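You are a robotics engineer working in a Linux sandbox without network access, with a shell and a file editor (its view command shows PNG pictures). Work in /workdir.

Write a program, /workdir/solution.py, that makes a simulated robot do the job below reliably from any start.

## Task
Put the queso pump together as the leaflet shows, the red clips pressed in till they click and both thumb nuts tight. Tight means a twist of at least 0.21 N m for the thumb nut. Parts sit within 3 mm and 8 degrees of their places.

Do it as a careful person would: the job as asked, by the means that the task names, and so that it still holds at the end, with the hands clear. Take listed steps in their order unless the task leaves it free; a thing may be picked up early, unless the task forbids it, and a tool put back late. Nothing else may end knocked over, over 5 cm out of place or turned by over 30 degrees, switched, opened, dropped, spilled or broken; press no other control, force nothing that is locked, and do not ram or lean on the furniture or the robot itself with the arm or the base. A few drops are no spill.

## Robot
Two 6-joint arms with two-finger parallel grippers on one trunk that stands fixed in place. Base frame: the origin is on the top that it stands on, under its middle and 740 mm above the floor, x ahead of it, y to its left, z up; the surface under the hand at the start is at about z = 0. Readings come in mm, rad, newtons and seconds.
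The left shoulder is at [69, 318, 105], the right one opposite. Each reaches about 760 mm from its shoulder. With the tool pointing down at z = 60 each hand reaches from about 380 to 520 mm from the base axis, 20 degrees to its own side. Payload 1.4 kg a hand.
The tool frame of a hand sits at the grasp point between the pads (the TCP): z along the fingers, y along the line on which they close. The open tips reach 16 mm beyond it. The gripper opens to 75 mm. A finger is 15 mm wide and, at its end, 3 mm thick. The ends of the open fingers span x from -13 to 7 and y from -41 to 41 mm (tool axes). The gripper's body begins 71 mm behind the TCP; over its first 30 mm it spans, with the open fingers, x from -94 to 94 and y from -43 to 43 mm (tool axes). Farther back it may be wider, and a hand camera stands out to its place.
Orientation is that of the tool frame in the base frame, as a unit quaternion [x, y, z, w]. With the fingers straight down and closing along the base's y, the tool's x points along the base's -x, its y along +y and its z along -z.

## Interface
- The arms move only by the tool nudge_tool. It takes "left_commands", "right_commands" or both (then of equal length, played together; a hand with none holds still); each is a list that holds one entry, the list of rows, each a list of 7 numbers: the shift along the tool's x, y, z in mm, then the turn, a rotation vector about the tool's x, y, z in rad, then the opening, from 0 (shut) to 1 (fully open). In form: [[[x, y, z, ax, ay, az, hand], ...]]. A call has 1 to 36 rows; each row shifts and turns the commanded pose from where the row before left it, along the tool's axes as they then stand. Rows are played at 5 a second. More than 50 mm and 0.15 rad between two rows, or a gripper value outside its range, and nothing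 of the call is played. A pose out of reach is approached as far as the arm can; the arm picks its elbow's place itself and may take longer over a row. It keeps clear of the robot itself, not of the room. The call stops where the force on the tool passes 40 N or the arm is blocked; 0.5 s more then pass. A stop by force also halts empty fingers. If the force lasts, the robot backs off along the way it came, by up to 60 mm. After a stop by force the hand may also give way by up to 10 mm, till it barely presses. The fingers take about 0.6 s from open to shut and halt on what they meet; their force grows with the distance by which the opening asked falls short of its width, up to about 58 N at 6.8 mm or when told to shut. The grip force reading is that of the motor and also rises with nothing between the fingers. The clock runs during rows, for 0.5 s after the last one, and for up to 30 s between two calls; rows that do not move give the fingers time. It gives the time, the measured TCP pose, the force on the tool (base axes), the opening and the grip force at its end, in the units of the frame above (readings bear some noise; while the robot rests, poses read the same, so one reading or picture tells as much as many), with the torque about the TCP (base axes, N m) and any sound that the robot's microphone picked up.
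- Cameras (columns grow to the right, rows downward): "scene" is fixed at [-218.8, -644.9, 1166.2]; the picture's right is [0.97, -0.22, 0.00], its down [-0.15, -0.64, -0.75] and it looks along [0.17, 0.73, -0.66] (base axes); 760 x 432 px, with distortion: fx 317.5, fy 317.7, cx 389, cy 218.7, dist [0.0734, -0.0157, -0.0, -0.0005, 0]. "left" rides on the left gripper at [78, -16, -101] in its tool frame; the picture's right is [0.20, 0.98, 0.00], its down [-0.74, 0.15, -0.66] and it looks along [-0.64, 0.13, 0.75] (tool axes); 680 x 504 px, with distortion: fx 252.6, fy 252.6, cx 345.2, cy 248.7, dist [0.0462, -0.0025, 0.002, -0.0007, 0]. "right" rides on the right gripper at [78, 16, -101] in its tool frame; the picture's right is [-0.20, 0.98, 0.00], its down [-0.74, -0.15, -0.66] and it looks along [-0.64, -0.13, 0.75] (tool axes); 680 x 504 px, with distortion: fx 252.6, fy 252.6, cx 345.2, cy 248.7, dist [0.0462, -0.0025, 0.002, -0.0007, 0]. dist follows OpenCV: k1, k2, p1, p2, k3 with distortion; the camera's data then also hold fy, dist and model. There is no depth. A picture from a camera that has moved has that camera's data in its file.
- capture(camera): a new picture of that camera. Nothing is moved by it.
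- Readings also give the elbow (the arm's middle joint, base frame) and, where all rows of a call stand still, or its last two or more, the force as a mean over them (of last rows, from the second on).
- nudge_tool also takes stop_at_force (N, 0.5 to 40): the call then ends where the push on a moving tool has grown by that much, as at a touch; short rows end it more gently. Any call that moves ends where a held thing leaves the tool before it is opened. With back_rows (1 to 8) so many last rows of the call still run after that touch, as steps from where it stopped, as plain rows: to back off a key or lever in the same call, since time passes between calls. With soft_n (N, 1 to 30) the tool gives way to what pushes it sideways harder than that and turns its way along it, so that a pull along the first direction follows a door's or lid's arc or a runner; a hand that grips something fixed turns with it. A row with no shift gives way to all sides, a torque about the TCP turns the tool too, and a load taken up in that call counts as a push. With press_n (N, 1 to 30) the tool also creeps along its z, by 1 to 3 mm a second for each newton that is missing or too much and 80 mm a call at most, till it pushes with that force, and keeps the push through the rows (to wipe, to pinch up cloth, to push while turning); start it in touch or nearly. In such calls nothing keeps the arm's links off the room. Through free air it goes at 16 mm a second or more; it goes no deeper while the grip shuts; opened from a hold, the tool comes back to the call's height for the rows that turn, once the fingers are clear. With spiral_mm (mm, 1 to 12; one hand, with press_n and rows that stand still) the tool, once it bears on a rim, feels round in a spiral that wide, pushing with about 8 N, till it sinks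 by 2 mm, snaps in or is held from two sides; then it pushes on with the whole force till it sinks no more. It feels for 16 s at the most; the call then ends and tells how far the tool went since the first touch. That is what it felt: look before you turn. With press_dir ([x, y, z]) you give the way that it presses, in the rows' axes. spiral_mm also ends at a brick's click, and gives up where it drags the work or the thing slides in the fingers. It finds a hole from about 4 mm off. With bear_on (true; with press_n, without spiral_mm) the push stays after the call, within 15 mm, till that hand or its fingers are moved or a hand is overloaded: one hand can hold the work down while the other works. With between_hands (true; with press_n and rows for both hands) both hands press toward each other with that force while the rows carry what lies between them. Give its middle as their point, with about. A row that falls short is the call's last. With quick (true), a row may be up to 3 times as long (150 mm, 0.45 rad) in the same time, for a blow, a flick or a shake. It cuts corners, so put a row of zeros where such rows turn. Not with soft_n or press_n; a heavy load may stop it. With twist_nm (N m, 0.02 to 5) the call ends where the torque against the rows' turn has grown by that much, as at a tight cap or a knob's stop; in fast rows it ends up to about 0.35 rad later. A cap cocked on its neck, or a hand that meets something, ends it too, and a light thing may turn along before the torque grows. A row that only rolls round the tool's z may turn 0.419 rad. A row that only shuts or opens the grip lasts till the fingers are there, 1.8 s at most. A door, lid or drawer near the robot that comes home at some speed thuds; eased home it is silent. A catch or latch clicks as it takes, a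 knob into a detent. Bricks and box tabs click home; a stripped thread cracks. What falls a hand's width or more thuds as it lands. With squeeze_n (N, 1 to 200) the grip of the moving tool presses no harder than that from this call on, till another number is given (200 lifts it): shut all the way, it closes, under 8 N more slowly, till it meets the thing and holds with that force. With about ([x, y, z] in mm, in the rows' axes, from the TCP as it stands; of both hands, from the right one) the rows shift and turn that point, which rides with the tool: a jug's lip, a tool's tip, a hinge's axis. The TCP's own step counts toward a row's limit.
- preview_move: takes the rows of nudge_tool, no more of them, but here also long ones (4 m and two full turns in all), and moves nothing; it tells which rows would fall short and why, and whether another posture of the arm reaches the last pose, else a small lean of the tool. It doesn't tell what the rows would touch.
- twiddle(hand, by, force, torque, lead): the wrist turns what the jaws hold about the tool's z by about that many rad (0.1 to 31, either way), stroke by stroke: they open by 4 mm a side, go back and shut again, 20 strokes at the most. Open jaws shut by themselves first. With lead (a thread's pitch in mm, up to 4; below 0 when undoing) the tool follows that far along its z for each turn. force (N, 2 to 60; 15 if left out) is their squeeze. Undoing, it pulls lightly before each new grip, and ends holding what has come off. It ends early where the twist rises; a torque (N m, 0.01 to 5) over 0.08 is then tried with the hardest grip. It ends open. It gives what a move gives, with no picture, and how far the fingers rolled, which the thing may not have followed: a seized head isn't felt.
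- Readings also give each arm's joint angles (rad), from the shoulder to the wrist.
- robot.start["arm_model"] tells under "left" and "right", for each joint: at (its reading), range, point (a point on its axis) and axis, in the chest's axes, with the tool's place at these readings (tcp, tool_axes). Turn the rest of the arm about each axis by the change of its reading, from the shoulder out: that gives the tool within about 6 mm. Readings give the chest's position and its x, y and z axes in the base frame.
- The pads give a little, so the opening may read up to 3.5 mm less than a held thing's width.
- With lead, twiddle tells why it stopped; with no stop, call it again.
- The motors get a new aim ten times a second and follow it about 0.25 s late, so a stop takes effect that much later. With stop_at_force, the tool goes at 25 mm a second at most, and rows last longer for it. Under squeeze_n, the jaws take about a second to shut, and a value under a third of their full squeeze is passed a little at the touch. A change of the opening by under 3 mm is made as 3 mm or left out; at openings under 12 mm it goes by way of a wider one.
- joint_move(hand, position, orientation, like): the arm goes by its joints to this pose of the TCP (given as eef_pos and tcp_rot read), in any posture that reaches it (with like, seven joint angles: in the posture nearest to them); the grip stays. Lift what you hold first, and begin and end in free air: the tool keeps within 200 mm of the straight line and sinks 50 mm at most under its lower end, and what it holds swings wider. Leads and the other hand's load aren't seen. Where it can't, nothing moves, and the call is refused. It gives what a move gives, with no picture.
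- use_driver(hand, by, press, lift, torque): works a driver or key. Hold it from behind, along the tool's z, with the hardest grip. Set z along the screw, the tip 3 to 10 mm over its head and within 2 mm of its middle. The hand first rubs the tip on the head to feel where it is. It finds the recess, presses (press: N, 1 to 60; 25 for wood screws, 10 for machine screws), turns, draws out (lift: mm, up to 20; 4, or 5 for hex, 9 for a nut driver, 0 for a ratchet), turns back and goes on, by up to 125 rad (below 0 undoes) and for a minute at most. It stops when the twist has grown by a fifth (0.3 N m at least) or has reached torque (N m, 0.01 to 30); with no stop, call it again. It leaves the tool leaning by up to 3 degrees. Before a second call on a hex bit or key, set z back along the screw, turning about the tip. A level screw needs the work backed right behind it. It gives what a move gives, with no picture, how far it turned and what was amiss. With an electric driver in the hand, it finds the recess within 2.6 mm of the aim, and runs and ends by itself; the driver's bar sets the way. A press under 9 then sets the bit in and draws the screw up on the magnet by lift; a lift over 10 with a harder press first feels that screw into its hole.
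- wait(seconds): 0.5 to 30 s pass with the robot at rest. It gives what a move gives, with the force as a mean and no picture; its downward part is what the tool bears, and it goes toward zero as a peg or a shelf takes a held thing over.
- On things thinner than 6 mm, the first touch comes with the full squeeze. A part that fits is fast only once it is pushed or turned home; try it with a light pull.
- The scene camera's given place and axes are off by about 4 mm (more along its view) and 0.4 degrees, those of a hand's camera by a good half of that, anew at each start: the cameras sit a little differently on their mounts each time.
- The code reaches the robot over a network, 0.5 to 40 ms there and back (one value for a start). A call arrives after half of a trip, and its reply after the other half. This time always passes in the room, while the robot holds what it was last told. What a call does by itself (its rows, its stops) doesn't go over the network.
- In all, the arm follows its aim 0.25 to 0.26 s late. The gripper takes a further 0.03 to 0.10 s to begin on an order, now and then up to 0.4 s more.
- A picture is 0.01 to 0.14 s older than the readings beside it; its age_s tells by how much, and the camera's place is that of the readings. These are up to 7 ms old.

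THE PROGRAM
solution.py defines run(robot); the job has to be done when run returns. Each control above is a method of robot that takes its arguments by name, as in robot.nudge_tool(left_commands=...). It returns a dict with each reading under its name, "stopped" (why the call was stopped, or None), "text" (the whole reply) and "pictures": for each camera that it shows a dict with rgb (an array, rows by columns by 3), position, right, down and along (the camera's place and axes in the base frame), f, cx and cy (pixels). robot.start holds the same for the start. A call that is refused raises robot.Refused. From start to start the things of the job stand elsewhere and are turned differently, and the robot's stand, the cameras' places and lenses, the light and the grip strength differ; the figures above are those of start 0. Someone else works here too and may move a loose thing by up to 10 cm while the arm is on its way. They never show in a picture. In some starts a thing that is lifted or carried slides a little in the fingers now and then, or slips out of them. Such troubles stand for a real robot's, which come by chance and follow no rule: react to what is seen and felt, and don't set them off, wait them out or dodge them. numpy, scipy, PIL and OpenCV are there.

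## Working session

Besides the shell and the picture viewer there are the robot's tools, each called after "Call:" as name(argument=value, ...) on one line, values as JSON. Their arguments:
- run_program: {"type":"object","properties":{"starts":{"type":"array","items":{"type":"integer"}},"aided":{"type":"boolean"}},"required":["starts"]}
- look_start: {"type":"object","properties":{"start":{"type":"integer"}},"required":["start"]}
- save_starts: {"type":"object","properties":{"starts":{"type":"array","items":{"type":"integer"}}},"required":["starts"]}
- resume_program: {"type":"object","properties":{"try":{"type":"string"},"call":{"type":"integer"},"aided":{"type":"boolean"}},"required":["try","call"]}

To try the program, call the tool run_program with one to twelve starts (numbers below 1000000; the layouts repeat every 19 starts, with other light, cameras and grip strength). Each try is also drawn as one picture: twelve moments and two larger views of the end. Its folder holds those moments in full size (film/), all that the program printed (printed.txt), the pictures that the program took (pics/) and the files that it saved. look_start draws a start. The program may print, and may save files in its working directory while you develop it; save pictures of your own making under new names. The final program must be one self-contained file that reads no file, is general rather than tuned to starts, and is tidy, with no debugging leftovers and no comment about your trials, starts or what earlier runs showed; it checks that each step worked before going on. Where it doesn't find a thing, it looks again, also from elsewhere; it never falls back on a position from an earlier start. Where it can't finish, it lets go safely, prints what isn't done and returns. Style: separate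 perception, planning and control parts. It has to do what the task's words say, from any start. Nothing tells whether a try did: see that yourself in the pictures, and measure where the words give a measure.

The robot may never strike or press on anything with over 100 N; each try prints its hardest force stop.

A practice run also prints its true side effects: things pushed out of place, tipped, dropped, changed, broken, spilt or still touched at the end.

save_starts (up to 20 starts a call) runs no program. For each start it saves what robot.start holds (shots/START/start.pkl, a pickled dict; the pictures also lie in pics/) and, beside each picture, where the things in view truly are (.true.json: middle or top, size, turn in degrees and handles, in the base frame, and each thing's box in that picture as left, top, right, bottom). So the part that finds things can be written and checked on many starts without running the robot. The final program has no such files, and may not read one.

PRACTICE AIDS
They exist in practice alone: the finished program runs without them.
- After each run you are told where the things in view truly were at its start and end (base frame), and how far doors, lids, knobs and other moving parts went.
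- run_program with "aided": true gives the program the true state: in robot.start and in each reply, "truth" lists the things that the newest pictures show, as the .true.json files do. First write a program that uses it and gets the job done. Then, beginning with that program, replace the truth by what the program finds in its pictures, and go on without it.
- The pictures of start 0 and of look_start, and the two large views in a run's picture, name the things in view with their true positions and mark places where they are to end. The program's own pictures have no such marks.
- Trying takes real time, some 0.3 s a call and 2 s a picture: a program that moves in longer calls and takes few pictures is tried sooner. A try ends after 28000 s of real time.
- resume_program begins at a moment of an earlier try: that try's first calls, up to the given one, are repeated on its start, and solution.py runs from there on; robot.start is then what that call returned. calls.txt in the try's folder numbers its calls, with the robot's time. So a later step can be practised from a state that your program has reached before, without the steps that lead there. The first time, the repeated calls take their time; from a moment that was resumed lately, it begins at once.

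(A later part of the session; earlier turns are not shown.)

```bash
cd /workdir; cat src/85_handling.py
```

```text
# ----------------------------------------------------------------------------------------------
# Job: taking a part, putting it down, putting it in
# ----------------------------------------------------------------------------------------------

class Handling:
    """Does things with parts, and keeps the site's record of them true."""

    HOVER = 3.5
    HARDEST = 200
    DEAR_PUSH = 8.0

    def __init__(self, crew):
        self.crew, self.site = crew, crew.site
        self.begin_anew()

    def begin_anew(self):
        self.tried = []              # poses of the tool from which nothing has come
        self.failed_picks = 0        # of the part as it now lies

    def tries_like(self, tool):
        return sum(norm(step_between(other, tool, FINGERTIP) * (90, 90, 90, 1, 1, 1)) < 45 for other in self.tried)

    def best_of(self, reaches):
        """The cheapest reach; those like earlier tries count as dearer."""
        return min(reaches, key=lambda reach: reach.cost + 1.5 * self.tries_like(reach.tool), default=None)

    def choose(self, parts, sides=None):
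        """The part that is easiest to take and put in, and the reach for it if there is any."""
        crew = self.crew
        owners = {reach: part for part in parts for reach in crew.planner(part.kind, part).picks(part.pose, sides, crew.working)}
        reach = self.best_of(owners)
        return owners.get(reach, parts[0]), reach

    def cornered(self, kind):
        """The loose parts of a kind that lie by the robot's body, and will be awkward to take at their step."""
        near = [part for part in self.site.loose(kind) if to_pillars(part.middle) < 150]
        with self.site.as_at_step(kind):
            return [part for part in near if is_awkward(self.choose([part])[1])]

    def inspect(self, part):
        """Looks at a part from two sides, so as to be sure how it lies."""
        facing = part.pose[:3, 0] if part.kind is CLIP else Z
        part.close_ups = self.crew.look_around(apply(part.pose, part.kind.skin[::5]), 2, part, facing=facing)
        if part.close_ups and not follow_part(part, part.close_ups, self.site, twins=True):
            self.site.lose(part, part.middle)
            fit = locate(part.kind, part.pose if part.kind.large else shift(part.middle), part.close_ups, self.site)
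            if fit is None:
                raise Setback('it is not where it was')
            part.pose = fit.pose
            self.site.parts.append(part)
            del self.site.missing[part.kind]

    def fetch(self, parts):
        """Takes one of some loose parts, or does what it needs first: a close look, a push, the other arm."""
        part, reach = self.choose(parts)
        awkward = is_awkward(reach) or self.failed_picks > 2 or part in self.cornered(part.kind)
        doubtful = awkward or self.failed_picks or part.kind.twins or not part.kind.rests_flat(part.pose)
        if doubtful and part.close_ups is None:
            return self.inspect(part)
        push = awkward and self.choose_push(part)
        if self.crew.spare and not reach and not (push and push.cost < self.DEAR_PUSH):
            calibrate_far(self.crew, self.crew.spare, part.middle)
        elif push:
            self.push(part, push)
        elif reach:
            self.pick(part, reach)
        else:
            part.close_ups = None
            raise Setback('no grasp reaches it, and it cannot be pushed')

    def choose_push(self, part):
        crew, kind = self.crew, part.kind
        with self.site.as_at_step(kind):
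            afterwards = crew.planner(kind, part).navigators
        options = pushes(crew.planner(kind, part), part, crew.planner(kind).navigators, afterwards)
        return min(options, key=lambda push: push.cost + 1.5 * self.tries_like(push.tools[0]), default=None)

    def push(self, part, push):
        """Pushes a part to a roomier place, where it has to be looked for anew."""
        crew, arm = self.crew, self.crew.arms[push.side]
        self.tried.append(push.tools[0])
        crew.go_above(arm, push.tools[0], 30, push.opening)
        land(arm, push.tools[0], 25)
        self.site.lose(part, part.middle + push.shift)
        self.failed_picks = 0
        postures = arm.model.solve(push.tools)
        arm.follow(postures, 0.12, rest=1)
        arm.follow(postures[-2:-1], 0.2)
        crew.rise(arm)

    def pick(self, part, reach):
        """Takes a loose part, after a last look at it from just above."""
        crew, kind = self.crew, part.kind
        arm = crew.arms[reach.side]
        pictures = [picture for picture in part.close_ups or () if picture.arm is arm.model and not kind.rests_flat(part.pose)]
        self.tried.append(reach.tool)
        self.failed_picks += 1
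        for _ in range(3):
            crew.go_above(arm, reach.tool, 45, reach.opening)
            pictures.append(arm.picture())
            if not follow_part(part, pictures, self.site):
                self.site.lose(part, part.middle)
                raise Setback('it is not where it was')
            planned, (_, reach) = self.tried.pop(), self.choose([part], [arm.side])
            self.tried.append(reach.tool if reach else planned)
            if reach is None:
                raise Setback('the grasp does not fit')
            if norm(step_between(planned, reach.tool, FINGERTIP) * (60, 60, 60, 1, 1, 1)) < 16:
                break
        else:
            crew.go_above(arm, reach.tool, 45, reach.opening)
        arm.opening, part.close_ups = reach.opening, None
        miss = land(arm, reach.tool, 25)
        if norm(miss) > 5:
            raise Setback(f'the fingers stop {norm(miss):.0f} mm from their place')
        arm.grip(0, kind.squeeze)
        width = arm.width
        if not -5.5 < width - reach.grasp.width < 3:
            arm.release(reach.opening)
            raise Setback(f'the fingers shut to {width:.0f} mm instead of {reach.grasp.width:.0f}')
        self.site.parts.remove(part)
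        self.tried.pop()
        self.failed_picks = 0
        crew.held = Held(arm, kind, first_held(reach, kind, arm.picture()), replace(reach, seat=None, lift=1.5))
        crew.rise(arm)

    def check_grasp(self):
        """Looks at the part in the hand, which may have slid; gives the picture."""
        held = self.crew.held
        picture = held.arm.picture()
        grasp = follow_held(held.kind, held.grasp, picture)
        if grasp is None:
            raise Setback('it does not show between the fingers')
        held.grasp = grasp
        return picture

    def deliver(self, to_seat=True):
        """Takes the held part to its seat, or puts it down to be taken anew."""
        held = self.crew.held
        if to_seat:
            self.check_grasp()
        reach = self.best_of(self.crew.planner(held.kind).places(held.arm, held.grasp, to_seat)) or held.origin
        self.tried.append(reach.tool)
        if reach.seat is None:
            self.put_down(reach)
        else:
            self.put_in(reach)
        self.tried.pop()

    def let_go(self, opening):
        held = self.crew.held
        part = Part(held.kind, held.pose)
        held.arm.release(opening)
        self.crew.held = None
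        self.site.parts.append(part)
        self.crew.rise(held.arm)
        return part

    def put_down(self, reach):
        crew, held = self.crew, self.crew.held
        crew.go_above(held.arm, reach.tool, 20)
        held.grasp = follow_held(held.kind, held.grasp, held.arm.picture()) or held.grasp
        tool = shift((reach.lift - 0.5) * Z) @ reach.pose @ held.grasp.pose
        held.arm.follow(line_of(held.arm, tool, Z, (15, 10, 5, 0)), 0.1, rest=1)
        self.let_go(reach.opening).pose = reach.pose

    def line_up(self, reach):
        """Brings the held part exactly over its seat; gives the run-up and the tool's pose there."""
        crew, site, held = self.crew, self.site, self.crew.held
        kind, arm = held.kind, held.arm
        up = site.housing[:3, 2]
        raised = shift((kind.entry + self.HOVER) * up)
        tool = raised @ reach.tool
        run_up = RunUp(arm, tool, up)
        crew.go(arm, run_up.start(tool))
        for _ in range(4):
            run_up.to(tool)
            picture = self.check_grasp()
            in_hand = [(kind.body, held.pose)]
            back = register(picture, site, in_hand)
            if kind is ROLLER:
                follow_rotor([picture], site, in_hand)
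            wanted = kind.nearest_alike(raised @ back @ site.seat(kind, reach.seat), held.pose)
            tool = wanted @ held.grasp.pose
            miss = step_between(wanted, held.pose, kind.lowest(wanted))
            if norm(miss[3:]) > 15 or norm(miss[:3]) > 12 * DEG:
                raise Setback('it is no longer in line with its seat')
            if norm(miss[3:5]) < 0.8 and norm(miss[:3]) * kind.body.radius < 1.0 and abs(miss[5]) < 1.5:
                break
        return run_up, tool

    def put_in(self, reach):
        """Lowers the held part onto its seat, feeling how far it goes, and lets go of it."""
        held = self.crew.held
        kind, arm = held.kind, held.arm
        run_up, tool = self.line_up(reach)
        way = kind.entry - (THREAD if kind is NUT else reach.lift)
        arm.sounds = ''
        left = way - run_up.insert(tool, self.HOVER, way)
        if left > (min(10, way - 12) if kind in (BUSH, ROTOR, ROLLER) else 2.5):
            raise Setback(f'it sticks {left:.0f} mm above its seat')
        if kind is CLIP:
            arm.grip(0, self.HARDEST)
            if not press(arm, -run_up.direction, apply(held.pose, kind.body.middle), 42):
                raise Setback('it does not click')
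        part = self.let_go(min(reach.opening, held.grasp.width + 7) if kind is ROLLER else reach.opening)
        self.check_seat(part, reach.seat, THREAD * (kind is NUT))

    def look_at_seat(self, part, index, height=0.0):
        """Looks from several sides at a part that has been put in; gives its fit and its miss."""
        site, kind = self.site, part.kind
        part.seat, pictures = index, []
        part.pose = kind.nearest_alike(site.seat(kind, index) @ shift(height * Z), part.pose)
        for _ in range(2):
            skin = apply(part.pose, kind.skin)
            top = skin[skin[:, 2] > part.middle[2]]
            for picture in self.crew.look_around(top[::1 + len(top) // 30], 2, part, pictures):
                register(picture, site)
                pictures.append(picture)
            fit = fit_at_seat(part, part.pose @ shift(-height * Z), pictures, site)
            miss = step_between(part.pose, fit.pose, kind.body.middle)
            seated = fit.support > 0.4 and norm(miss[3:5]) < 2.8 and miss[5] < 3.0 and norm(miss[:2]) < 6 * DEG
            if seated:
                break
        return seated, fit, miss

    def check_seat(self, part, index, height=0.0):
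        """Notes a part as put in if it sits in its seat, or at a height over it."""
        seated, fit, miss = self.look_at_seat(part, index, height)
        if seated:
            part.pose = moved(part.pose, miss * (0, 0, 1, 1, 1, 0), place_of(part.pose))
            part.home = part.kind is not NUT
        elif fit.support > 0.4:
            part.pose, part.seat = fit.pose, None
            raise Setback(f'it lies {norm(miss[3:]):.1f} mm and {norm(miss[:2]) / DEG:.0f} degrees from its seat')
        else:
            self.site.lose(part, part.middle)
            raise Setback('it does not show in its seat')

    def screw_down(self, nut):
        """Runs a nut down its stud and tightens it."""
        crew, site = self.crew, self.site
        if self.tried:
            self.check_seat(nut, nut.seat, THREAD)
        side, opening, tools = crew.planner(NUT, nut).stroke(site.seat(NUT, nut.seat), crew.working)
        arm, planned = crew.arms[side], site.housing
        self.tried.append(tools[0])
        crew.go_above(arm, tools[0], 30, opening)
        change = register(arm.picture(), site) @ site.housing @ inverse(planned)
        if norm(step_between(np.eye(4), change, nut.middle)[3:]) > 8:
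            raise Setback('its stud is not where it was')
        land(arm, change @ tools[0], 22)
        tight = Screwing(arm, change @ tools, opening, site.seat(NUT, nut.seat)).screw(THREAD / PITCH + 3)
        crew.rise(arm)
        if not tight:
            raise Setback('it does not get tight')
        if not self.look_at_seat(nut, nut.seat)[0]:
            raise Setback('it is tight, but does not show on the cover')
        nut.home = True
```

```bash
cd /workdir; cat src/90_job.py src/80_crew.py src/56_pushing.py
```

```text
# ----------------------------------------------------------------------------------------------
# Job: the leaflet's steps
# ----------------------------------------------------------------------------------------------

class Job:
    """Goes through the steps in their order, and tries a step again after a setback."""

    def __init__(self, crew):
        self.crew, self.site, self.handling = crew, crew.site, Handling(crew)

    def assemble(self):
        for kind in STEPS:
            if kind is TUBE:
                for later in AFTER_TUBE:
                    self.make_room(later)
            while self.left_to_do(kind):
                self.advance(kind)

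    def left_to_do(self, kind):
        open_seats = len(self.site.open_seats(kind))
        return 2 * open_seats + len(self.site.slack_nuts()) if kind is NUT else open_seats

    def advance(self, kind):
        """Gets one more part into its seat, or one more nut tight."""
        before = self.left_to_do(kind)
        if not self.persist(kind, self.site.loose, lambda: self.left_to_do(kind) < before, moves=48, mounting=True):
            raise Lost(f'the {kind.name} could not be put in')

    def make_room(self, kind):
        """Gets parts out of the corners by the robot's body, while the tube does not yet bar the way."""
        def done():
            return not (self.crew.held or kind in self.site.missing or self.handling.cornered(kind))

        self.persist(kind, self.handling.cornered, done, moves=21, mounting=False)

    def persist(self, kind, wanted, done, moves, mounting):
        """Works on the wanted parts of a kind till it is done or too much has gone wrong; tells which."""
        setbacks, in_this_grasp, astray = 0, 0, False
        self.handling.begin_anew()
        for _ in range(moves):
            try:
                if astray:
                    find_housing_again(self.crew)
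                    astray = False
                elif done():
                    return True
                else:
                    self.next_move(kind, wanted, to_seat=mounting and in_this_grasp < 3)
            except SETBACKS as setback:
                print(f'{kind.name}: {setback}')
                astray = astray or isinstance(setback, Astray)
                setbacks, in_this_grasp = setbacks + 1, in_this_grasp + 1
                self.regain()
            if setbacks > moves / 3:
                break
            in_this_grasp *= self.crew.held is not None
        return done()

    def next_move(self, kind, wanted, to_seat):
        site, held = self.site, self.crew.held
        if site.slack_nuts():
            self.handling.screw_down(site.slack_nuts()[0])
        elif held:
            self.handling.deliver(to_seat and held.kind is kind)
        elif kind not in site.missing and (parts := wanted(kind)):
            self.handling.fetch(parts)
        elif not any(hunt(self.crew, kind, []) or site.loose(kind) for _ in range(2)):
            raise Lost(f'the {kind.name} is nowhere in view')

    def regain(self):
        """Gets the hand clear after a setback, and notes where a part has slipped out of it."""
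        crew, held = self.crew, self.crew.held
        with noted():
            if held:
                held.arm.grip(0, held.kind.squeeze)
            if held and held.arm.width < min(held.grasp.width - 7, 8):
                self.site.missing[held.kind], crew.held = place_of(held.pose), None
            if crew.working:
                crew.rise(crew.working)

    def withdraw(self):
        """Puts down what is still held, and takes the hands away."""
        for _ in range(4):
            try:
                if self.crew.held:
                    self.handling.deliver(to_seat=False)
                return self.crew.park()
            except SETBACKS as setback:
                print(setback)
                self.regain()

    def report(self):
        undone = [kind.name for kind in STEPS if self.left_to_do(kind)]
        print('not done: ' + ', '.join(undone) if undone else 'done: the pump is together and both nuts are tight')


def run(robot):
    overview = Picture(robot.start['pictures']['scene'])
    try:
        job = Job(Crew(robot, Site(find_board(robot, overview))))
    except SETBACKS as setback:
        return print(f'nothing is done: {setback}')
    try:
        survey(job.crew, overview)
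        job.assemble()
    except (*SETBACKS, Lost) as trouble:
        print(trouble)
    job.withdraw()
    job.report()
# ----------------------------------------------------------------------------------------------
# Control: both arms at the site
# ----------------------------------------------------------------------------------------------

@dataclass
class Held:
    """A part in a hand."""
    arm: Arm
    kind: Kind
    grasp: Grasp
    origin: Reach

    @property
    def pose(self):
        return self.arm.tool @ inverse(self.grasp.pose)

    @property
    def load(self):
        return apply(inverse(self.grasp.pose), self.kind.skin)


class Crew:
    """The two arms at the site: one works while the other waits out of the way."""

    PARKED = {side: np.array([np.sign(foot[1]) * np.pi / 2, 0, -0.1, 1.35, 0, 0]) for side, foot in FOOT.items()}

    def __init__(self, robot, site):
        self.site = site
        self.arms = {side: Arm(robot, side) for side in FOOT}
        self.ready = []              # the arms that are calibrated
        self.working = None
        self.held = None

    @property
    def spare(self):
        """The arm that is not calibrated, if there is one and it may yet be."""
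        return next((arm for arm in self.arms.values() if arm not in self.ready and arm.calibrations < 3), None)

    def wake(self, arm):
        """Gives an arm a turn in which to be calibrated."""
        arm.calibrations += 1
        self.park()
        self.rise(arm)
        arm.anchor()

    def navigator(self, arm, without=None):
        """For an arm once it has its turn."""
        others = [(other.model, self.PARKED[other.side] if other is self.working else other.aim)
                  for other in self.arms.values() if other is not arm]
        return Navigator(arm.model, Terrain(self.site, others, without))

    def planner(self, kind, without=None):
        return Planner(self.site, {arm.side: self.navigator(arm, without) for arm in self.ready}, kind)

    def park(self):
        if self.working:
            self.go(self.working, self.PARKED[self.working.side], FULL_OPENING)
            self.working = None

    def rise(self, arm, opening=0.0):
        """Lifts a hand till it has room to travel, even with its fingers so far open."""
        path = self.navigator(arm).ascent(arm.aim, max(opening, arm.width), self.held and self.held.load)
        if len(path) > 1:
            arm.follow(path, 0.35)

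    def go(self, arm, posture, opening=None, rest=0):
        """Takes an arm to a posture, round all that is in the way."""
        if arm is not self.working:
            self.park()
            self.working = arm
        self.rise(arm, opening or 0.0)
        arm.refresh()
        route = self.navigator(arm).route(arm.aim, posture, opening or arm.width, self.held and self.held.load)
        arm.opening = opening or arm.opening
        arm.follow(route, 0.8 if self.held else 1.0, rest)

    def go_above(self, arm, tool, height, opening=None):
        self.go(arm, self.navigator(arm).above(tool, height, opening or arm.width), opening, rest=2)

    def pictures_from(self, arm, postures):
        pictures = []
        for posture in postures:
            with noted():
                self.go(arm, posture, None if self.held else FULL_OPENING, rest=2)
                pictures.append(arm.picture())
        return pictures

    def look_at(self, points, eyes=(), without=None, facing=Z):
        """A picture of some points, by the working arm unless the other sees them much better."""
        screens, views = self.site.screens(points.mean(0), without), []
        for arm in [self.held.arm] if self.held else self.ready:
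            cost, posture = next_view(self.navigator(arm), arm.aim, points, screens, eyes, facing)
            views.append((cost + arm.model.handicap + 1.5 * (arm is not self.working), arm, posture))
        cost, arm, posture = min(views, key=lambda view: view[0])
        return self.pictures_from(arm, [posture]) if np.isfinite(cost) else []

    def look_around(self, points, count, without=None, known=(), facing=Z):
        """Pictures of some points from several sides."""
        pictures = []
        for _ in range(count):
            pictures += self.look_at(points, [picture.eye for picture in [*known, *pictures]], without, facing)
        return pictures
# ----------------------------------------------------------------------------------------------
# Planning: pushing a part out of a place where no grasp reaches it
# ----------------------------------------------------------------------------------------------

@dataclass
class Push:
    """An arm's fingertips go through some poses, from beside a part, and move it by a shift."""
    cost: float
    side: str
    tools: np.ndarray
    opening: float
    shift: np.ndarray


def pushes(planner, part, beside, afterwards, count=8):
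    """Some good ways to push a part to where it is easier to take.

    The planner's terrain lacks the part; the navigators in beside have it in theirs, and those in
    afterwards have the terrain in which it is to be taken.
    """
    shifts = clear_shifts(planner, part)
    if not len(shifts):
        return []
    yaws = np.array([0, -30, 30, 45] if part.kind.alike else [0]) * DEG
    ends = np.array([moved(part.pose, np.r_[yaw * Z, by], part.middle) for by in shifts for yaw in yaws])
    ends = planner.site.settled(part.kind, ends)
    costs = np.min([Reaches(navigator, part.kind, ends, part.kind.grasps, 25, 40 * DEG).by_pose(0)
                    for navigator in afterwards.values()], axis=0).reshape(-1, len(yaws))
    room = to_pillars(part.middle + shifts)
    useful = np.isfinite(costs).any(1) | (room > to_pillars(part.middle) + 15)
    costs = np.minimum(costs, 6).mean(1) + norm(shifts, axis=1) / 150 + np.maximum(160 - room, 0) / 20
    costs, shifts = costs[useful], shifts[useful]
    found = []
    for index in np.argsort(costs)[:40]:
        for extra, track in enumerate(tracks_behind(planner.terrain, part, shifts[index])):
            for side, navigator in planner.navigators.items():
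                if best := push_along(navigator, beside[side], part, track):
                    found.append(Push(best[0] + costs[index] + extra, side, *best[1:], shifts[index]))
        if len(found) >= count:
            break
    return found


def clear_shifts(planner, part):
    """The shifts by which a part can slide without meeting anything or climbing the board's edge."""
    site, terrain, shifts = planner.site, planner.terrain, []
    for way in lifted(ring(1, yaw_of(site.board) + around(24)), 0):
        for length in (25, 50, 80, 110, 140):
            poses = shift(np.outer(np.linspace(0, length, 12), way)) @ part.pose
            depths, skin = site.depth(part.kind, poses), apply(poses[2:], part.kind.skin)
            climb = (depths - np.minimum.accumulate(depths)).max()
            if climb < 3 and terrain.height_near(skin, 2).max() < BOARD_TOP + 2:
                shifts.append(length * way)
    return np.array(shifts)


def tracks_behind(terrain, part, by):
    """The ways of a fingertip that comes up from behind a part: just over the ground, or over the board's level."""
    way, skin = unit(by), apply(part.pose, part.kind.skin)
    in_line = skin[np.abs((skin - part.middle) @ np.cross(Z, way)) < 11]
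    low = part.middle + np.outer(np.linspace(-16, norm(by), 9) + ((in_line - part.middle) @ way).min(), way)
    floor = np.maximum.accumulate(terrain.height_near(low, 10)[::-1])[::-1]
    low[:, 2] = np.r_[floor[0], floor[:-1]] + 3
    high = np.maximum(low, (-np.inf, -np.inf, BOARD_TOP + 2))
    in_line_above = in_line[in_line[:, 2] > low[0, 2]]
    comes_down_on_it = low[-1, 2] < low[0, 2] - 2 and (in_line_above @ way).min(initial=np.inf) > (in_line @ way).min() + 4
    ends_low = low[-1, 2] < terrain.height_near(low[-1] + 15 * way, 0) + 8
    tracks = [low] * int(ends_low and not comes_down_on_it) + [high] * int(low[0, 2] < high[0, 2])
    return [track for track in tracks if track[0, 2] < in_line[:, 2].max() - 5]


def push_along(navigator, beside, part, track):
    """The best poses in which fingertips can go along a track: upright, a little apart and side by side."""
    way = unit((track[-1] - track[0]) * (1, 1, 0))
    overlap = apply(part.pose, part.kind.skin)[:, 2].max() - track[0, 2]
    leans = turn(Z, around(18))[:, None] @ turn(Y, np.arange(10, 61, 10) * DEG) @ turn(Z, -around(18))[:, None]
    turns = (np.vstack([np.eye(4)[None], *leans])[:, None] @ turn(Z, around(24)) @ DOWN).reshape(-1, 4, 4)
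    lean, in_file = np.pi - tilt_of(turns), np.abs(turns[:, :3, 1] @ way)
    tools = shift(track[:, None] + np.outer(6 * np.sin(lean), Z)) @ turns @ shift(-FINGERTIP)
    farther_back = overlap * (0.3 * in_file + np.maximum(turns[:, :3, 2] @ way / np.cos(lean), 0))
    tools[0] = shift(np.outer(-farther_back, way)) @ tools[0]
    postures = navigator.model.solve(np.array([shift(25 * way_up(tools[0])) @ tools[0], *tools]))
    costs = (lean / (40 * DEG)) ** 2 + in_file + 0.04 / np.maximum(navigator.model.room(postures).min(0), 0.03)
    for opening, gap, to_robot, cost in ((10, 4, 5, 0.0), (6, 2, 3, 1.0), (6, 2, -3, 5.0)):
        free = navigator.in_reach(postures).all(0)
        for index, station in enumerate(postures):
            free[free] = (beside if index < 2 else navigator).free(station[free], opening, gap, 0.5, to_robot=to_robot)
        if free.any():
            best = np.where(free, costs, np.inf).argmin()
            return costs[best] + cost, tools[:, best], opening
    return None
```

```bash
cd /workdir; cat src/44_site.py src/50_terrain.py src/00_head.py
```

```text
# ----------------------------------------------------------------------------------------------
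# Perception: what is known of the work place
# ----------------------------------------------------------------------------------------------

@dataclass(eq=False)
class Part:
    kind: Kind
    pose: np.ndarray
    seat: int = None                 # the index of its seat, once it is put in
    home: bool = False               # whether it has been seen in its seat and, if a nut, is tight
    close_ups: list = None           # pictures from near by, if it has been inspected as it now lies

    @property
    def middle(self):
        return apply(self.pose, self.kind.body.middle)


@dataclass
class Site:
    board: np.ndarray
    housing: np.ndarray = None
    surveyed: bool = False
    parts: list = field(default_factory=list)       # all that are not in a hand
    missing: dict = field(default_factory=dict)     # by kind, where a part was when it went missing
    heaps: list = field(default_factory=list)       # outline and height of each layer of cloth

    @property
    def leaflet(self):
        return self.board @ LEAFLET_ON_BOARD

    @property
    def furniture(self):
        return [(HOUSING, self.housing), (LEAFLET, self.leaflet)]

    @property
    def area(self):
        """The corners of the ground on which parts may lie."""
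        return place_of(self.board)[:2] - (400, 450), place_of(self.board)[:2] + (160, 450)

    @contextmanager
    def in_doubt(self):
        """For a while, the arms keep as high above everything as they do before the survey."""
        before, self.surveyed = self.surveyed, False
        try:
            yield
        finally:
            self.surveyed = before

    @contextmanager
    def as_at_step(self, kind):
        """For a while, all parts that go in before those of a kind count as put in."""
        before, earlier = self.parts, STEPS[:STEPS.index(kind)]
        self.parts = [part for part in before if part.kind not in earlier]
        self.parts += [Part(other, self.housing @ seat, index) for other in earlier for index, seat in enumerate(other.seats)]
        try:
            yield
        finally:
            self.parts = before

    def lose(self, part, place):
        self.parts.remove(part)
        self.missing[part.kind] = place

    def seat(self, kind, index):
        """Where a part is to go; the rotor's pins lie as the play on its shaft has left them."""
        for part in self.parts:
            if kind is ROLLER and part.kind is ROTOR and part.seat is not None:
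                return part.pose @ inverse(ROTOR.seats[0]) @ kind.seats[index]
        return self.housing @ kind.seats[index]

    def open_seats(self, kind):
        taken = [part.seat for part in self.parts if part.kind is kind]
        return [index for index in range(len(kind.seats)) if index not in taken]

    def loose(self, kind=None):
        return [part for part in self.parts if part.seat is None and kind in (None, part.kind)]

    def slack_nuts(self):
        return [part for part in self.parts if part.kind is NUT and part.seat is not None and not part.home]

    def move_housing(self, pose):
        """Takes a new pose of the housing, which carries along what is mounted in it."""
        for part in self.parts:
            if part.seat is not None:
                part.pose = pose @ inverse(self.housing) @ part.pose
        self.housing = pose

    def bodies(self, without=None):
        """The housing and the parts, as (body, pose) pairs."""
        return [(HOUSING, self.housing)] + [(part.kind.body, part.pose) for part in self.parts if part is not without]

    def assembly(self):
        """The housing and the parts that are home in it, as one body in the housing's frame."""
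        body = HOUSING
        for part in self.parts:
            if part.home:
                body = body.joined(part.kind.body, inverse(self.housing) @ part.pose)
        return body

    def screens(self, point, without=None):
        """What may hide something at a point."""
        return [(body, pose) for body, pose in self.bodies(without)
                if norm(apply(pose, body.middle) - point) < body.radius + 120]

    def inside_board(self, points):
        """How far points lie inside the board's edge; below zero if off the board."""
        flat = (points[..., :2] - place_of(self.board)[:2]) @ self.board[:2, :2]
        return (np.array([270, 330]) - np.abs(flat)).min(-1)

    def surface(self, points):
        """The height of the board, or of the table beside it."""
        return np.where(self.inside_board(points) > 2, BOARD_TOP, 0.0)

    def depth(self, kind, poses):
        """How deep a part would stick in the board or the table; below zero if it floats."""
        skin = apply(poses, kind.skin)
        return (self.surface(skin) - skin[..., 2]).max(-1)

    def settled(self, kind, poses):
        """Poses raised or lowered till the part touches the board or the table."""
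        return shift(np.multiply.outer(self.depth(kind, poses), Z)) @ poses
# ----------------------------------------------------------------------------------------------
# Planning: free space and paths
# ----------------------------------------------------------------------------------------------

class Terrain:
    """The height of everything that a hand must stay above, on a grid of 1 mm."""

    CORNER = np.array([-250.0, -950.0])
    CELLS = (1100, 1900)

    UNSEEN = 135.0

    def __init__(self, site, arms=(), without=None):
        """arms holds a model and a posture for each arm that is in the way."""
        self.heights = np.full(self.CELLS, self.UNSEEN, 'f4')
        self.widened = {}
        self.strays = BOARD_TOP + (46 if COVER in site.missing else 26)      # how high a part may lie unseen
        if site.surveyed:
            known = apply(site.board, lifted(rectangle(-800, 600, -540, 540), 0))[:, :2] - self.CORNER
            cv2.fillConvexPoly(self.heights, known[:, ::-1].astype('i4'), 0)
            for body, pose in [(BOARD, site.board)] + site.bodies(without):
                self.add(body, pose)
        for outline, top in site.heaps:
            self.add_prism(outline, top)
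        doubt = 10 if site.surveyed else 40
        depth, half_width, height = LEAFLET.corners.max(0)
        for x in np.arange(0, depth, 6):
            strip = rectangle(x - doubt, depth + 60, -half_width - doubt, half_width + doubt)
            self.add_prism(apply(site.leaflet, lifted(strip, 0))[:, :2], BOARD_TOP + (x + 6) * height / depth)
        self.add_disc(np.zeros(2), MAST, 900)
        for foot in FOOT.values():
            self.add_disc(foot, 42, 75)
            self.add_prism(foot[:2] + rectangle(-24, 24, -94, 94), 16)
        for model, joints in arms:
            places = place_of(model.foot @ np.array(link_frames(joints)))
            for start, end, radius in zip(places[1:], places[2:], (55, 55, 75, 75, 115)):
                self.add_prism(np.vstack([ring(radius, around(16), place[:2]) for place in (start, end)]), 900)

    def add(self, body, pose):
        for corners in body.solids:
            corners = apply(pose, corners)
            self.add_prism(corners[:, :2], corners[:, 2].max())

    def add_disc(self, centre, radius, top):
        self.add_prism(ring(radius, around(16), centre[:2]), top)

    def add_prism(self, corners, top):
        cells = corners - self.CORNER - 0.5
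        low = np.clip(cells.min(0).astype(int) - 1, 0, self.CELLS)
        high = np.clip(cells.max(0).astype(int) + 3, 0, self.CELLS)
        window = self.heights[low[0]:high[0], low[1]:high[1]]
        if window.size:
            outline = cv2.convexHull(np.round((cells - low)[:, ::-1] * 16).astype('i4'))
            np.maximum(window, cv2.fillConvexPoly(np.zeros_like(window), outline, float(top), shift=4), out=window)

    def height_near(self, points, radius):
        """The greatest height within a radius of each point."""
        cell = 1 if radius < 5 else 2 if radius < 14 else 5
        if radius not in self.widened:
            pooled = cv2.dilate(self.heights, np.ones((cell, cell)), anchor=(0, 0))[::cell, ::cell]
            size = 2 * round(radius / cell) + 1
            self.widened[radius] = cv2.dilate(pooled, cv2.getStructuringElement(cv2.MORPH_ELLIPSE, (size, size)))
        heights = self.widened[radius]
        rows, columns = (np.clip(((points[..., axis] - self.CORNER[axis]) / cell).astype('i4'), 0, size - 1)
                         for axis, size in enumerate(heights.shape))
        return heights[rows, columns]

    def clears(self, points, beside, above):
        """Whether all points of each set keep these gaps."""
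        return (points[..., 2] > self.height_near(points, beside) + above).all(-1)


@lru_cache(maxsize=None)
def hand_points(side, opening):
    """Points on a hand: close together on the ends of the fingers, farther apart on the rest."""
    ends = fingers_body(opening, FINGER[:4]).skin(3.0)
    rest = hand_body(opening, FINGER[3:])
    camera = Body()
    lens = np.array([78, -16 if side == 'left' else 16, -101])
    housing = np.vstack([lifted(rectangle(-21, 21, -21, 21), z) for z in (0, -23)])
    camera.solid(apply(shift(lens) @ turn(Y, -40 * DEG), housing), lifted(rectangle(0, 6, -20, 20), -110))
    return ends.astype('f4'), np.vstack([rest.skin(12.0), camera.skin(12.0)]).astype('f4')


def to_pillars(points):
    """How far points lie from the nearest of the robot's mast and feet, as seen from above."""
    return norm(points[..., None, :2] - PILLARS, axis=-1).min(-1)


def gap_to_robot(side, joints, hand):
    """For each posture, how far the points of a hand stay from the room that the robot's body claims."""
    frames = link_frames(joints)
    x, y, z = np.moveaxis(apply((inverse(frames[1]) @ frames[6]).astype('f4'), hand), -1, 0)
    along_arm = np.clip(z, -10, LINKS[2, 2])
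    upper_arm = np.sqrt(x ** 2 + y ** 2 + (z - along_arm) ** 2) - np.interp(along_arm, (30, 80), (48, 41))
    x, y, z = np.moveaxis(apply(frames[6].astype('f4'), hand) + FOOT[side], -1, 0)
    ahead, outward = x - FOOT[side][0], np.abs(y) - abs(FOOT[side][1])
    feet = np.max([np.abs(ahead) - 43, np.abs(outward) - 113, z - 70], axis=0)
    other_arm = np.where(y * FOOT[side][1] < 0, np.hypot(ahead, outward - LINKS[1, 0]) - 48, np.inf)
    return np.min([upper_arm, feet, other_arm, np.hypot(x, y) - MAST], axis=(0, -1))


class Navigator:
    """Tells for one arm which postures are free, and finds paths between them."""

    TRANSIT = 14
    RISE = 10.0

    def __init__(self, model, terrain):
        self.model, self.terrain = model, terrain

    def free(self, joints, opening, gap, above=None, load=None, to_robot=None):
        """For each posture, whether the hand and the points of its load keep a gap to all else."""
        above, to_robot = gap if above is None else above, to_robot or 2.5 + gap / 2
        frames = [(self.model.foot @ frame).astype('f4') for frame in link_frames(joints)]
        wrist = np.stack([apply(frames[2], (150, 0, 40)), place_of(frames[3]), place_of(frames[4]),
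                          apply(frames[4], (0, 0, 55))], axis=1)
        ends, rest = hand_points(self.model.side, round(opening))
        free = self.terrain.clears(wrist, 42, 40)
        for points, beside, over in ((rest, gap + 6, above + 2), (ends, gap, above), (load, gap + 2, above)):
            if points is not None and free.any():
                turns = np.swapaxes(frames[6][free, :3, :3], 1, 2)
                points = points.astype('f4') @ turns + frames[6][free, None, :3, 3]
                free[free] = self.terrain.clears(points, beside, over)
        free[free] = self.elbow_room(joints[free], opening) > to_robot
        return free

    def elbow_room(self, joints, opening):
        """The hand's gap to the robot's body.  The robot judges that by its motors, and halts if there is none."""
        model, gaps = self.model, np.full(len(joints), 99.0)
        near = to_pillars(place_of(model.tool(joints))) < 290 if len(joints) else []
        if np.any(near):
            ends, rest = hand_points(model.side, round(opening))
            hand = np.vstack([ends[::12], rest[::2]])
            gaps[near] = np.minimum(gap_to_robot(model.side, joints[near] - model.errors[:6], hand),
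                                    gap_to_robot(model.side, joints[near], hand) + 6)
        return gaps

    def in_reach(self, joints, room=0.05):
        """Whether postures keep off the joints' limits, and the wrist off the arm's own axis."""
        with np.errstate(invalid='ignore'):
            return (self.model.room(joints) > room) & (wrist_out(joints) > 45) & (joints[..., 2] > -1.05)

    def above(self, tool, height, opening):
        """The posture at a height over a pose, or as near to that as the arm gets."""
        postures = self.model.solve(shift(np.outer(np.arange(0, height + 1, 5), way_up(tool))) @ tool)
        postures = postures[:max(np.cumprod(self.in_reach(postures, 0.03)).sum(), 1)]
        gaps = self.elbow_room(postures, opening)
        return postures[np.cumprod(gaps >= min(gaps[0], 4)).sum() - 1]

    def aloft(self, postures, opening, gap, load):
        """Whether postures are fit to travel in: free, and above any part that was moved unseen."""
        tips = apply(self.model.tool(postures), FINGERTIP)
        return tips[:, 2].min() > self.terrain.strays + gap and self.free(postures, opening, gap, load=load).all()

    def ascent(self, joints, opening, load):
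        """Postures that lead up from one, and aside if need be, until there is room to travel."""
        path = [joints]
        while len(path) < 25:
            if self.aloft(path[-1][None], opening, self.TRANSIT, load):
                return path
            path.append(self.step_up(path[-1], opening, load))
        for by in (20, 40, 70):
            for count in range(4, len(path), 3):
                aside = self.model.solve(shift(lifted(ring(by, around(8)), 0)) @ self.model.tool(path[count]))
                for posture in aside[self.in_reach(aside, 0.02)]:
                    if self.aloft(np.array([posture]), opening, self.TRANSIT, load):
                        return path[:count + 1] + [posture]
        return path[:8]

    def step_up(self, joints, opening, load):
        """A posture a little higher: straight up if that can be, else tilted or farther from the robot's body."""
        model, wanted = self.model, 3 + self.TRANSIT / 2
        tool = model.tool(joints)
        straight = model.solve(shift(self.RISE * way_up(tool)) @ tool)
        if self.in_reach(straight, 0.02) and self.elbow_room(straight[None], opening)[0] > wanted:
            return straight
        tilted = [model.raised(joints, self.RISE, self.RISE * outward) for outward in (0, 0.5, 1, 1.5)]
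        options = np.vstack([straight, tilted, model.solve(shift(lifted(ring(self.RISE, around(8)), self.RISE / 2)) @ tool)])
        merits = np.where(self.in_reach(options, 0.02), -0.1 * np.arange(len(options)), -np.inf)
        fit = np.isfinite(merits)
        merits[fit] += np.minimum(self.elbow_room(options[fit], opening), wanted)
        merits[2:][fit[2:]] -= 50 * ~self.free(options[2:][fit[2:]], opening, 3, load=load, to_robot=-9)
        return options[merits.argmax()] if merits.max() > -25 else tilted[0]

    def passable(self, path, opening, load):
        postures = between(np.array(path), 0.04)
        least = min(40, wrist_out(postures[[0, -1]]).min() - 1)
        return ((self.model.room(postures) > 0) & (wrist_out(postures) > least)).all() and self.aloft(postures, opening, self.TRANSIT - 4, load)

    def route(self, start, goal, opening, load=None):
        """A path of postures that rises from the start and comes straight down on the goal."""
        up, down = self.ascent(start, opening, load), self.ascent(goal, opening, load)
        for vias in self.detours(up[-1], down[-1]):
            if self.passable([up[-1], *vias, down[-1]], opening, load):
                return np.array(up + vias + down[::-1])
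        raise Setback('no free path for the ' + self.model.side + ' arm')

    def detours(self, start, goal):
        """Ever longer ways round whatever lies between two postures."""
        yield []
        for height in (25, 50, 80, 120, 170):
            first, middle, last = (self.model.raised(q, height) for q in (start, (start + goal) / 2, goal))
            yield from ([middle], [first], [last], [first, last], [first, middle, last])
        chance = np.random.default_rng(0)
        for _ in range(200):
            aloft = np.array([0, -0.3, 0.2, 1.1, 0, 0]) + chance.normal(0, 0.3, 6)
            first, last = (np.r_[q[0], aloft[1:5], q[5]] for q in (start, goal))
            lift = chance.uniform(0, 80)
            yield [self.model.raised(start, lift), first, last, self.model.raised(goal, lift)]
            yield [self.model.raised((start + goal) / 2, lift) + chance.normal(0, 0.3, 6)]
            first[0] = last[0] = chance.uniform(0.3, 0.9) * (start[0] + goal[0]) / 2
            yield [first, last]


def way_up(tools):
    """The steepest direction in which fingers can leave what lies between them."""
    closing = tools[..., :3, 1]
    return unit(Z - closing * closing[..., 2:])


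def between(path, step):
    """A path of postures with more of them put in, so that no joint moves by more than a step."""
    lengths = np.r_[0, np.cumsum(np.abs(np.diff(path, axis=0)).max(1))]
    return along(path, lengths, np.union1d(lengths, np.arange(0, lengths[-1], step)))


def along(path, lengths, stations):
    return np.column_stack([np.interp(stations, lengths, angles) for angles in path.T])
"""Puts the queso pump together with two soft arms and their hand cameras.

Lengths are in mm, angles in rad, and a pose is a 4 x 4 matrix.  The parts of the program:

  Geometry    poses.
  Shapes      the pump's parts, the furniture and the hand, as convex solids with their edges.
  Kinematics  where an arm truly is, given its readings, and how to get it somewhere.
  Perception  finds things in pictures and fits their edges; calibrates the arms on the housing.
  Planning    chooses grasps, places to turn a part over, views and paths that touch nothing.
  Control     plays paths on the soft joints, grips and presses.
  Job         the leaflet's steps, each one checked before the next.
"""
from contextlib import contextmanager, suppress
from copy import copy
from dataclasses import dataclass, field, replace
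from functools import cached_property, lru_cache

import cv2
import numpy as np
from numpy.linalg import norm
from scipy.spatial import ConvexHull
from scipy.spatial.transform import Rotation

DEG = np.pi / 180


class Setback(Exception):
    """A step did not work out; the message says what was seen or felt."""


class Astray(Setback):
    """The housing is no longer where it was."""


class Slipped(Setback):
    """The robot has felt a held thing leave the fingers."""


class Lost(Exception):
    """The job cannot be finished."""


# A sum that has nothing to go on, such as a fit to an empty view, counts as a setback too.
SETBACKS = (Setback, ArithmeticError, LookupError, ValueError, RuntimeError, cv2.error)


@contextmanager
def noted():
    """Prints a setback instead of passing it on."""
    try:
        yield
    except SETBACKS as setback:
        print(setback)
```

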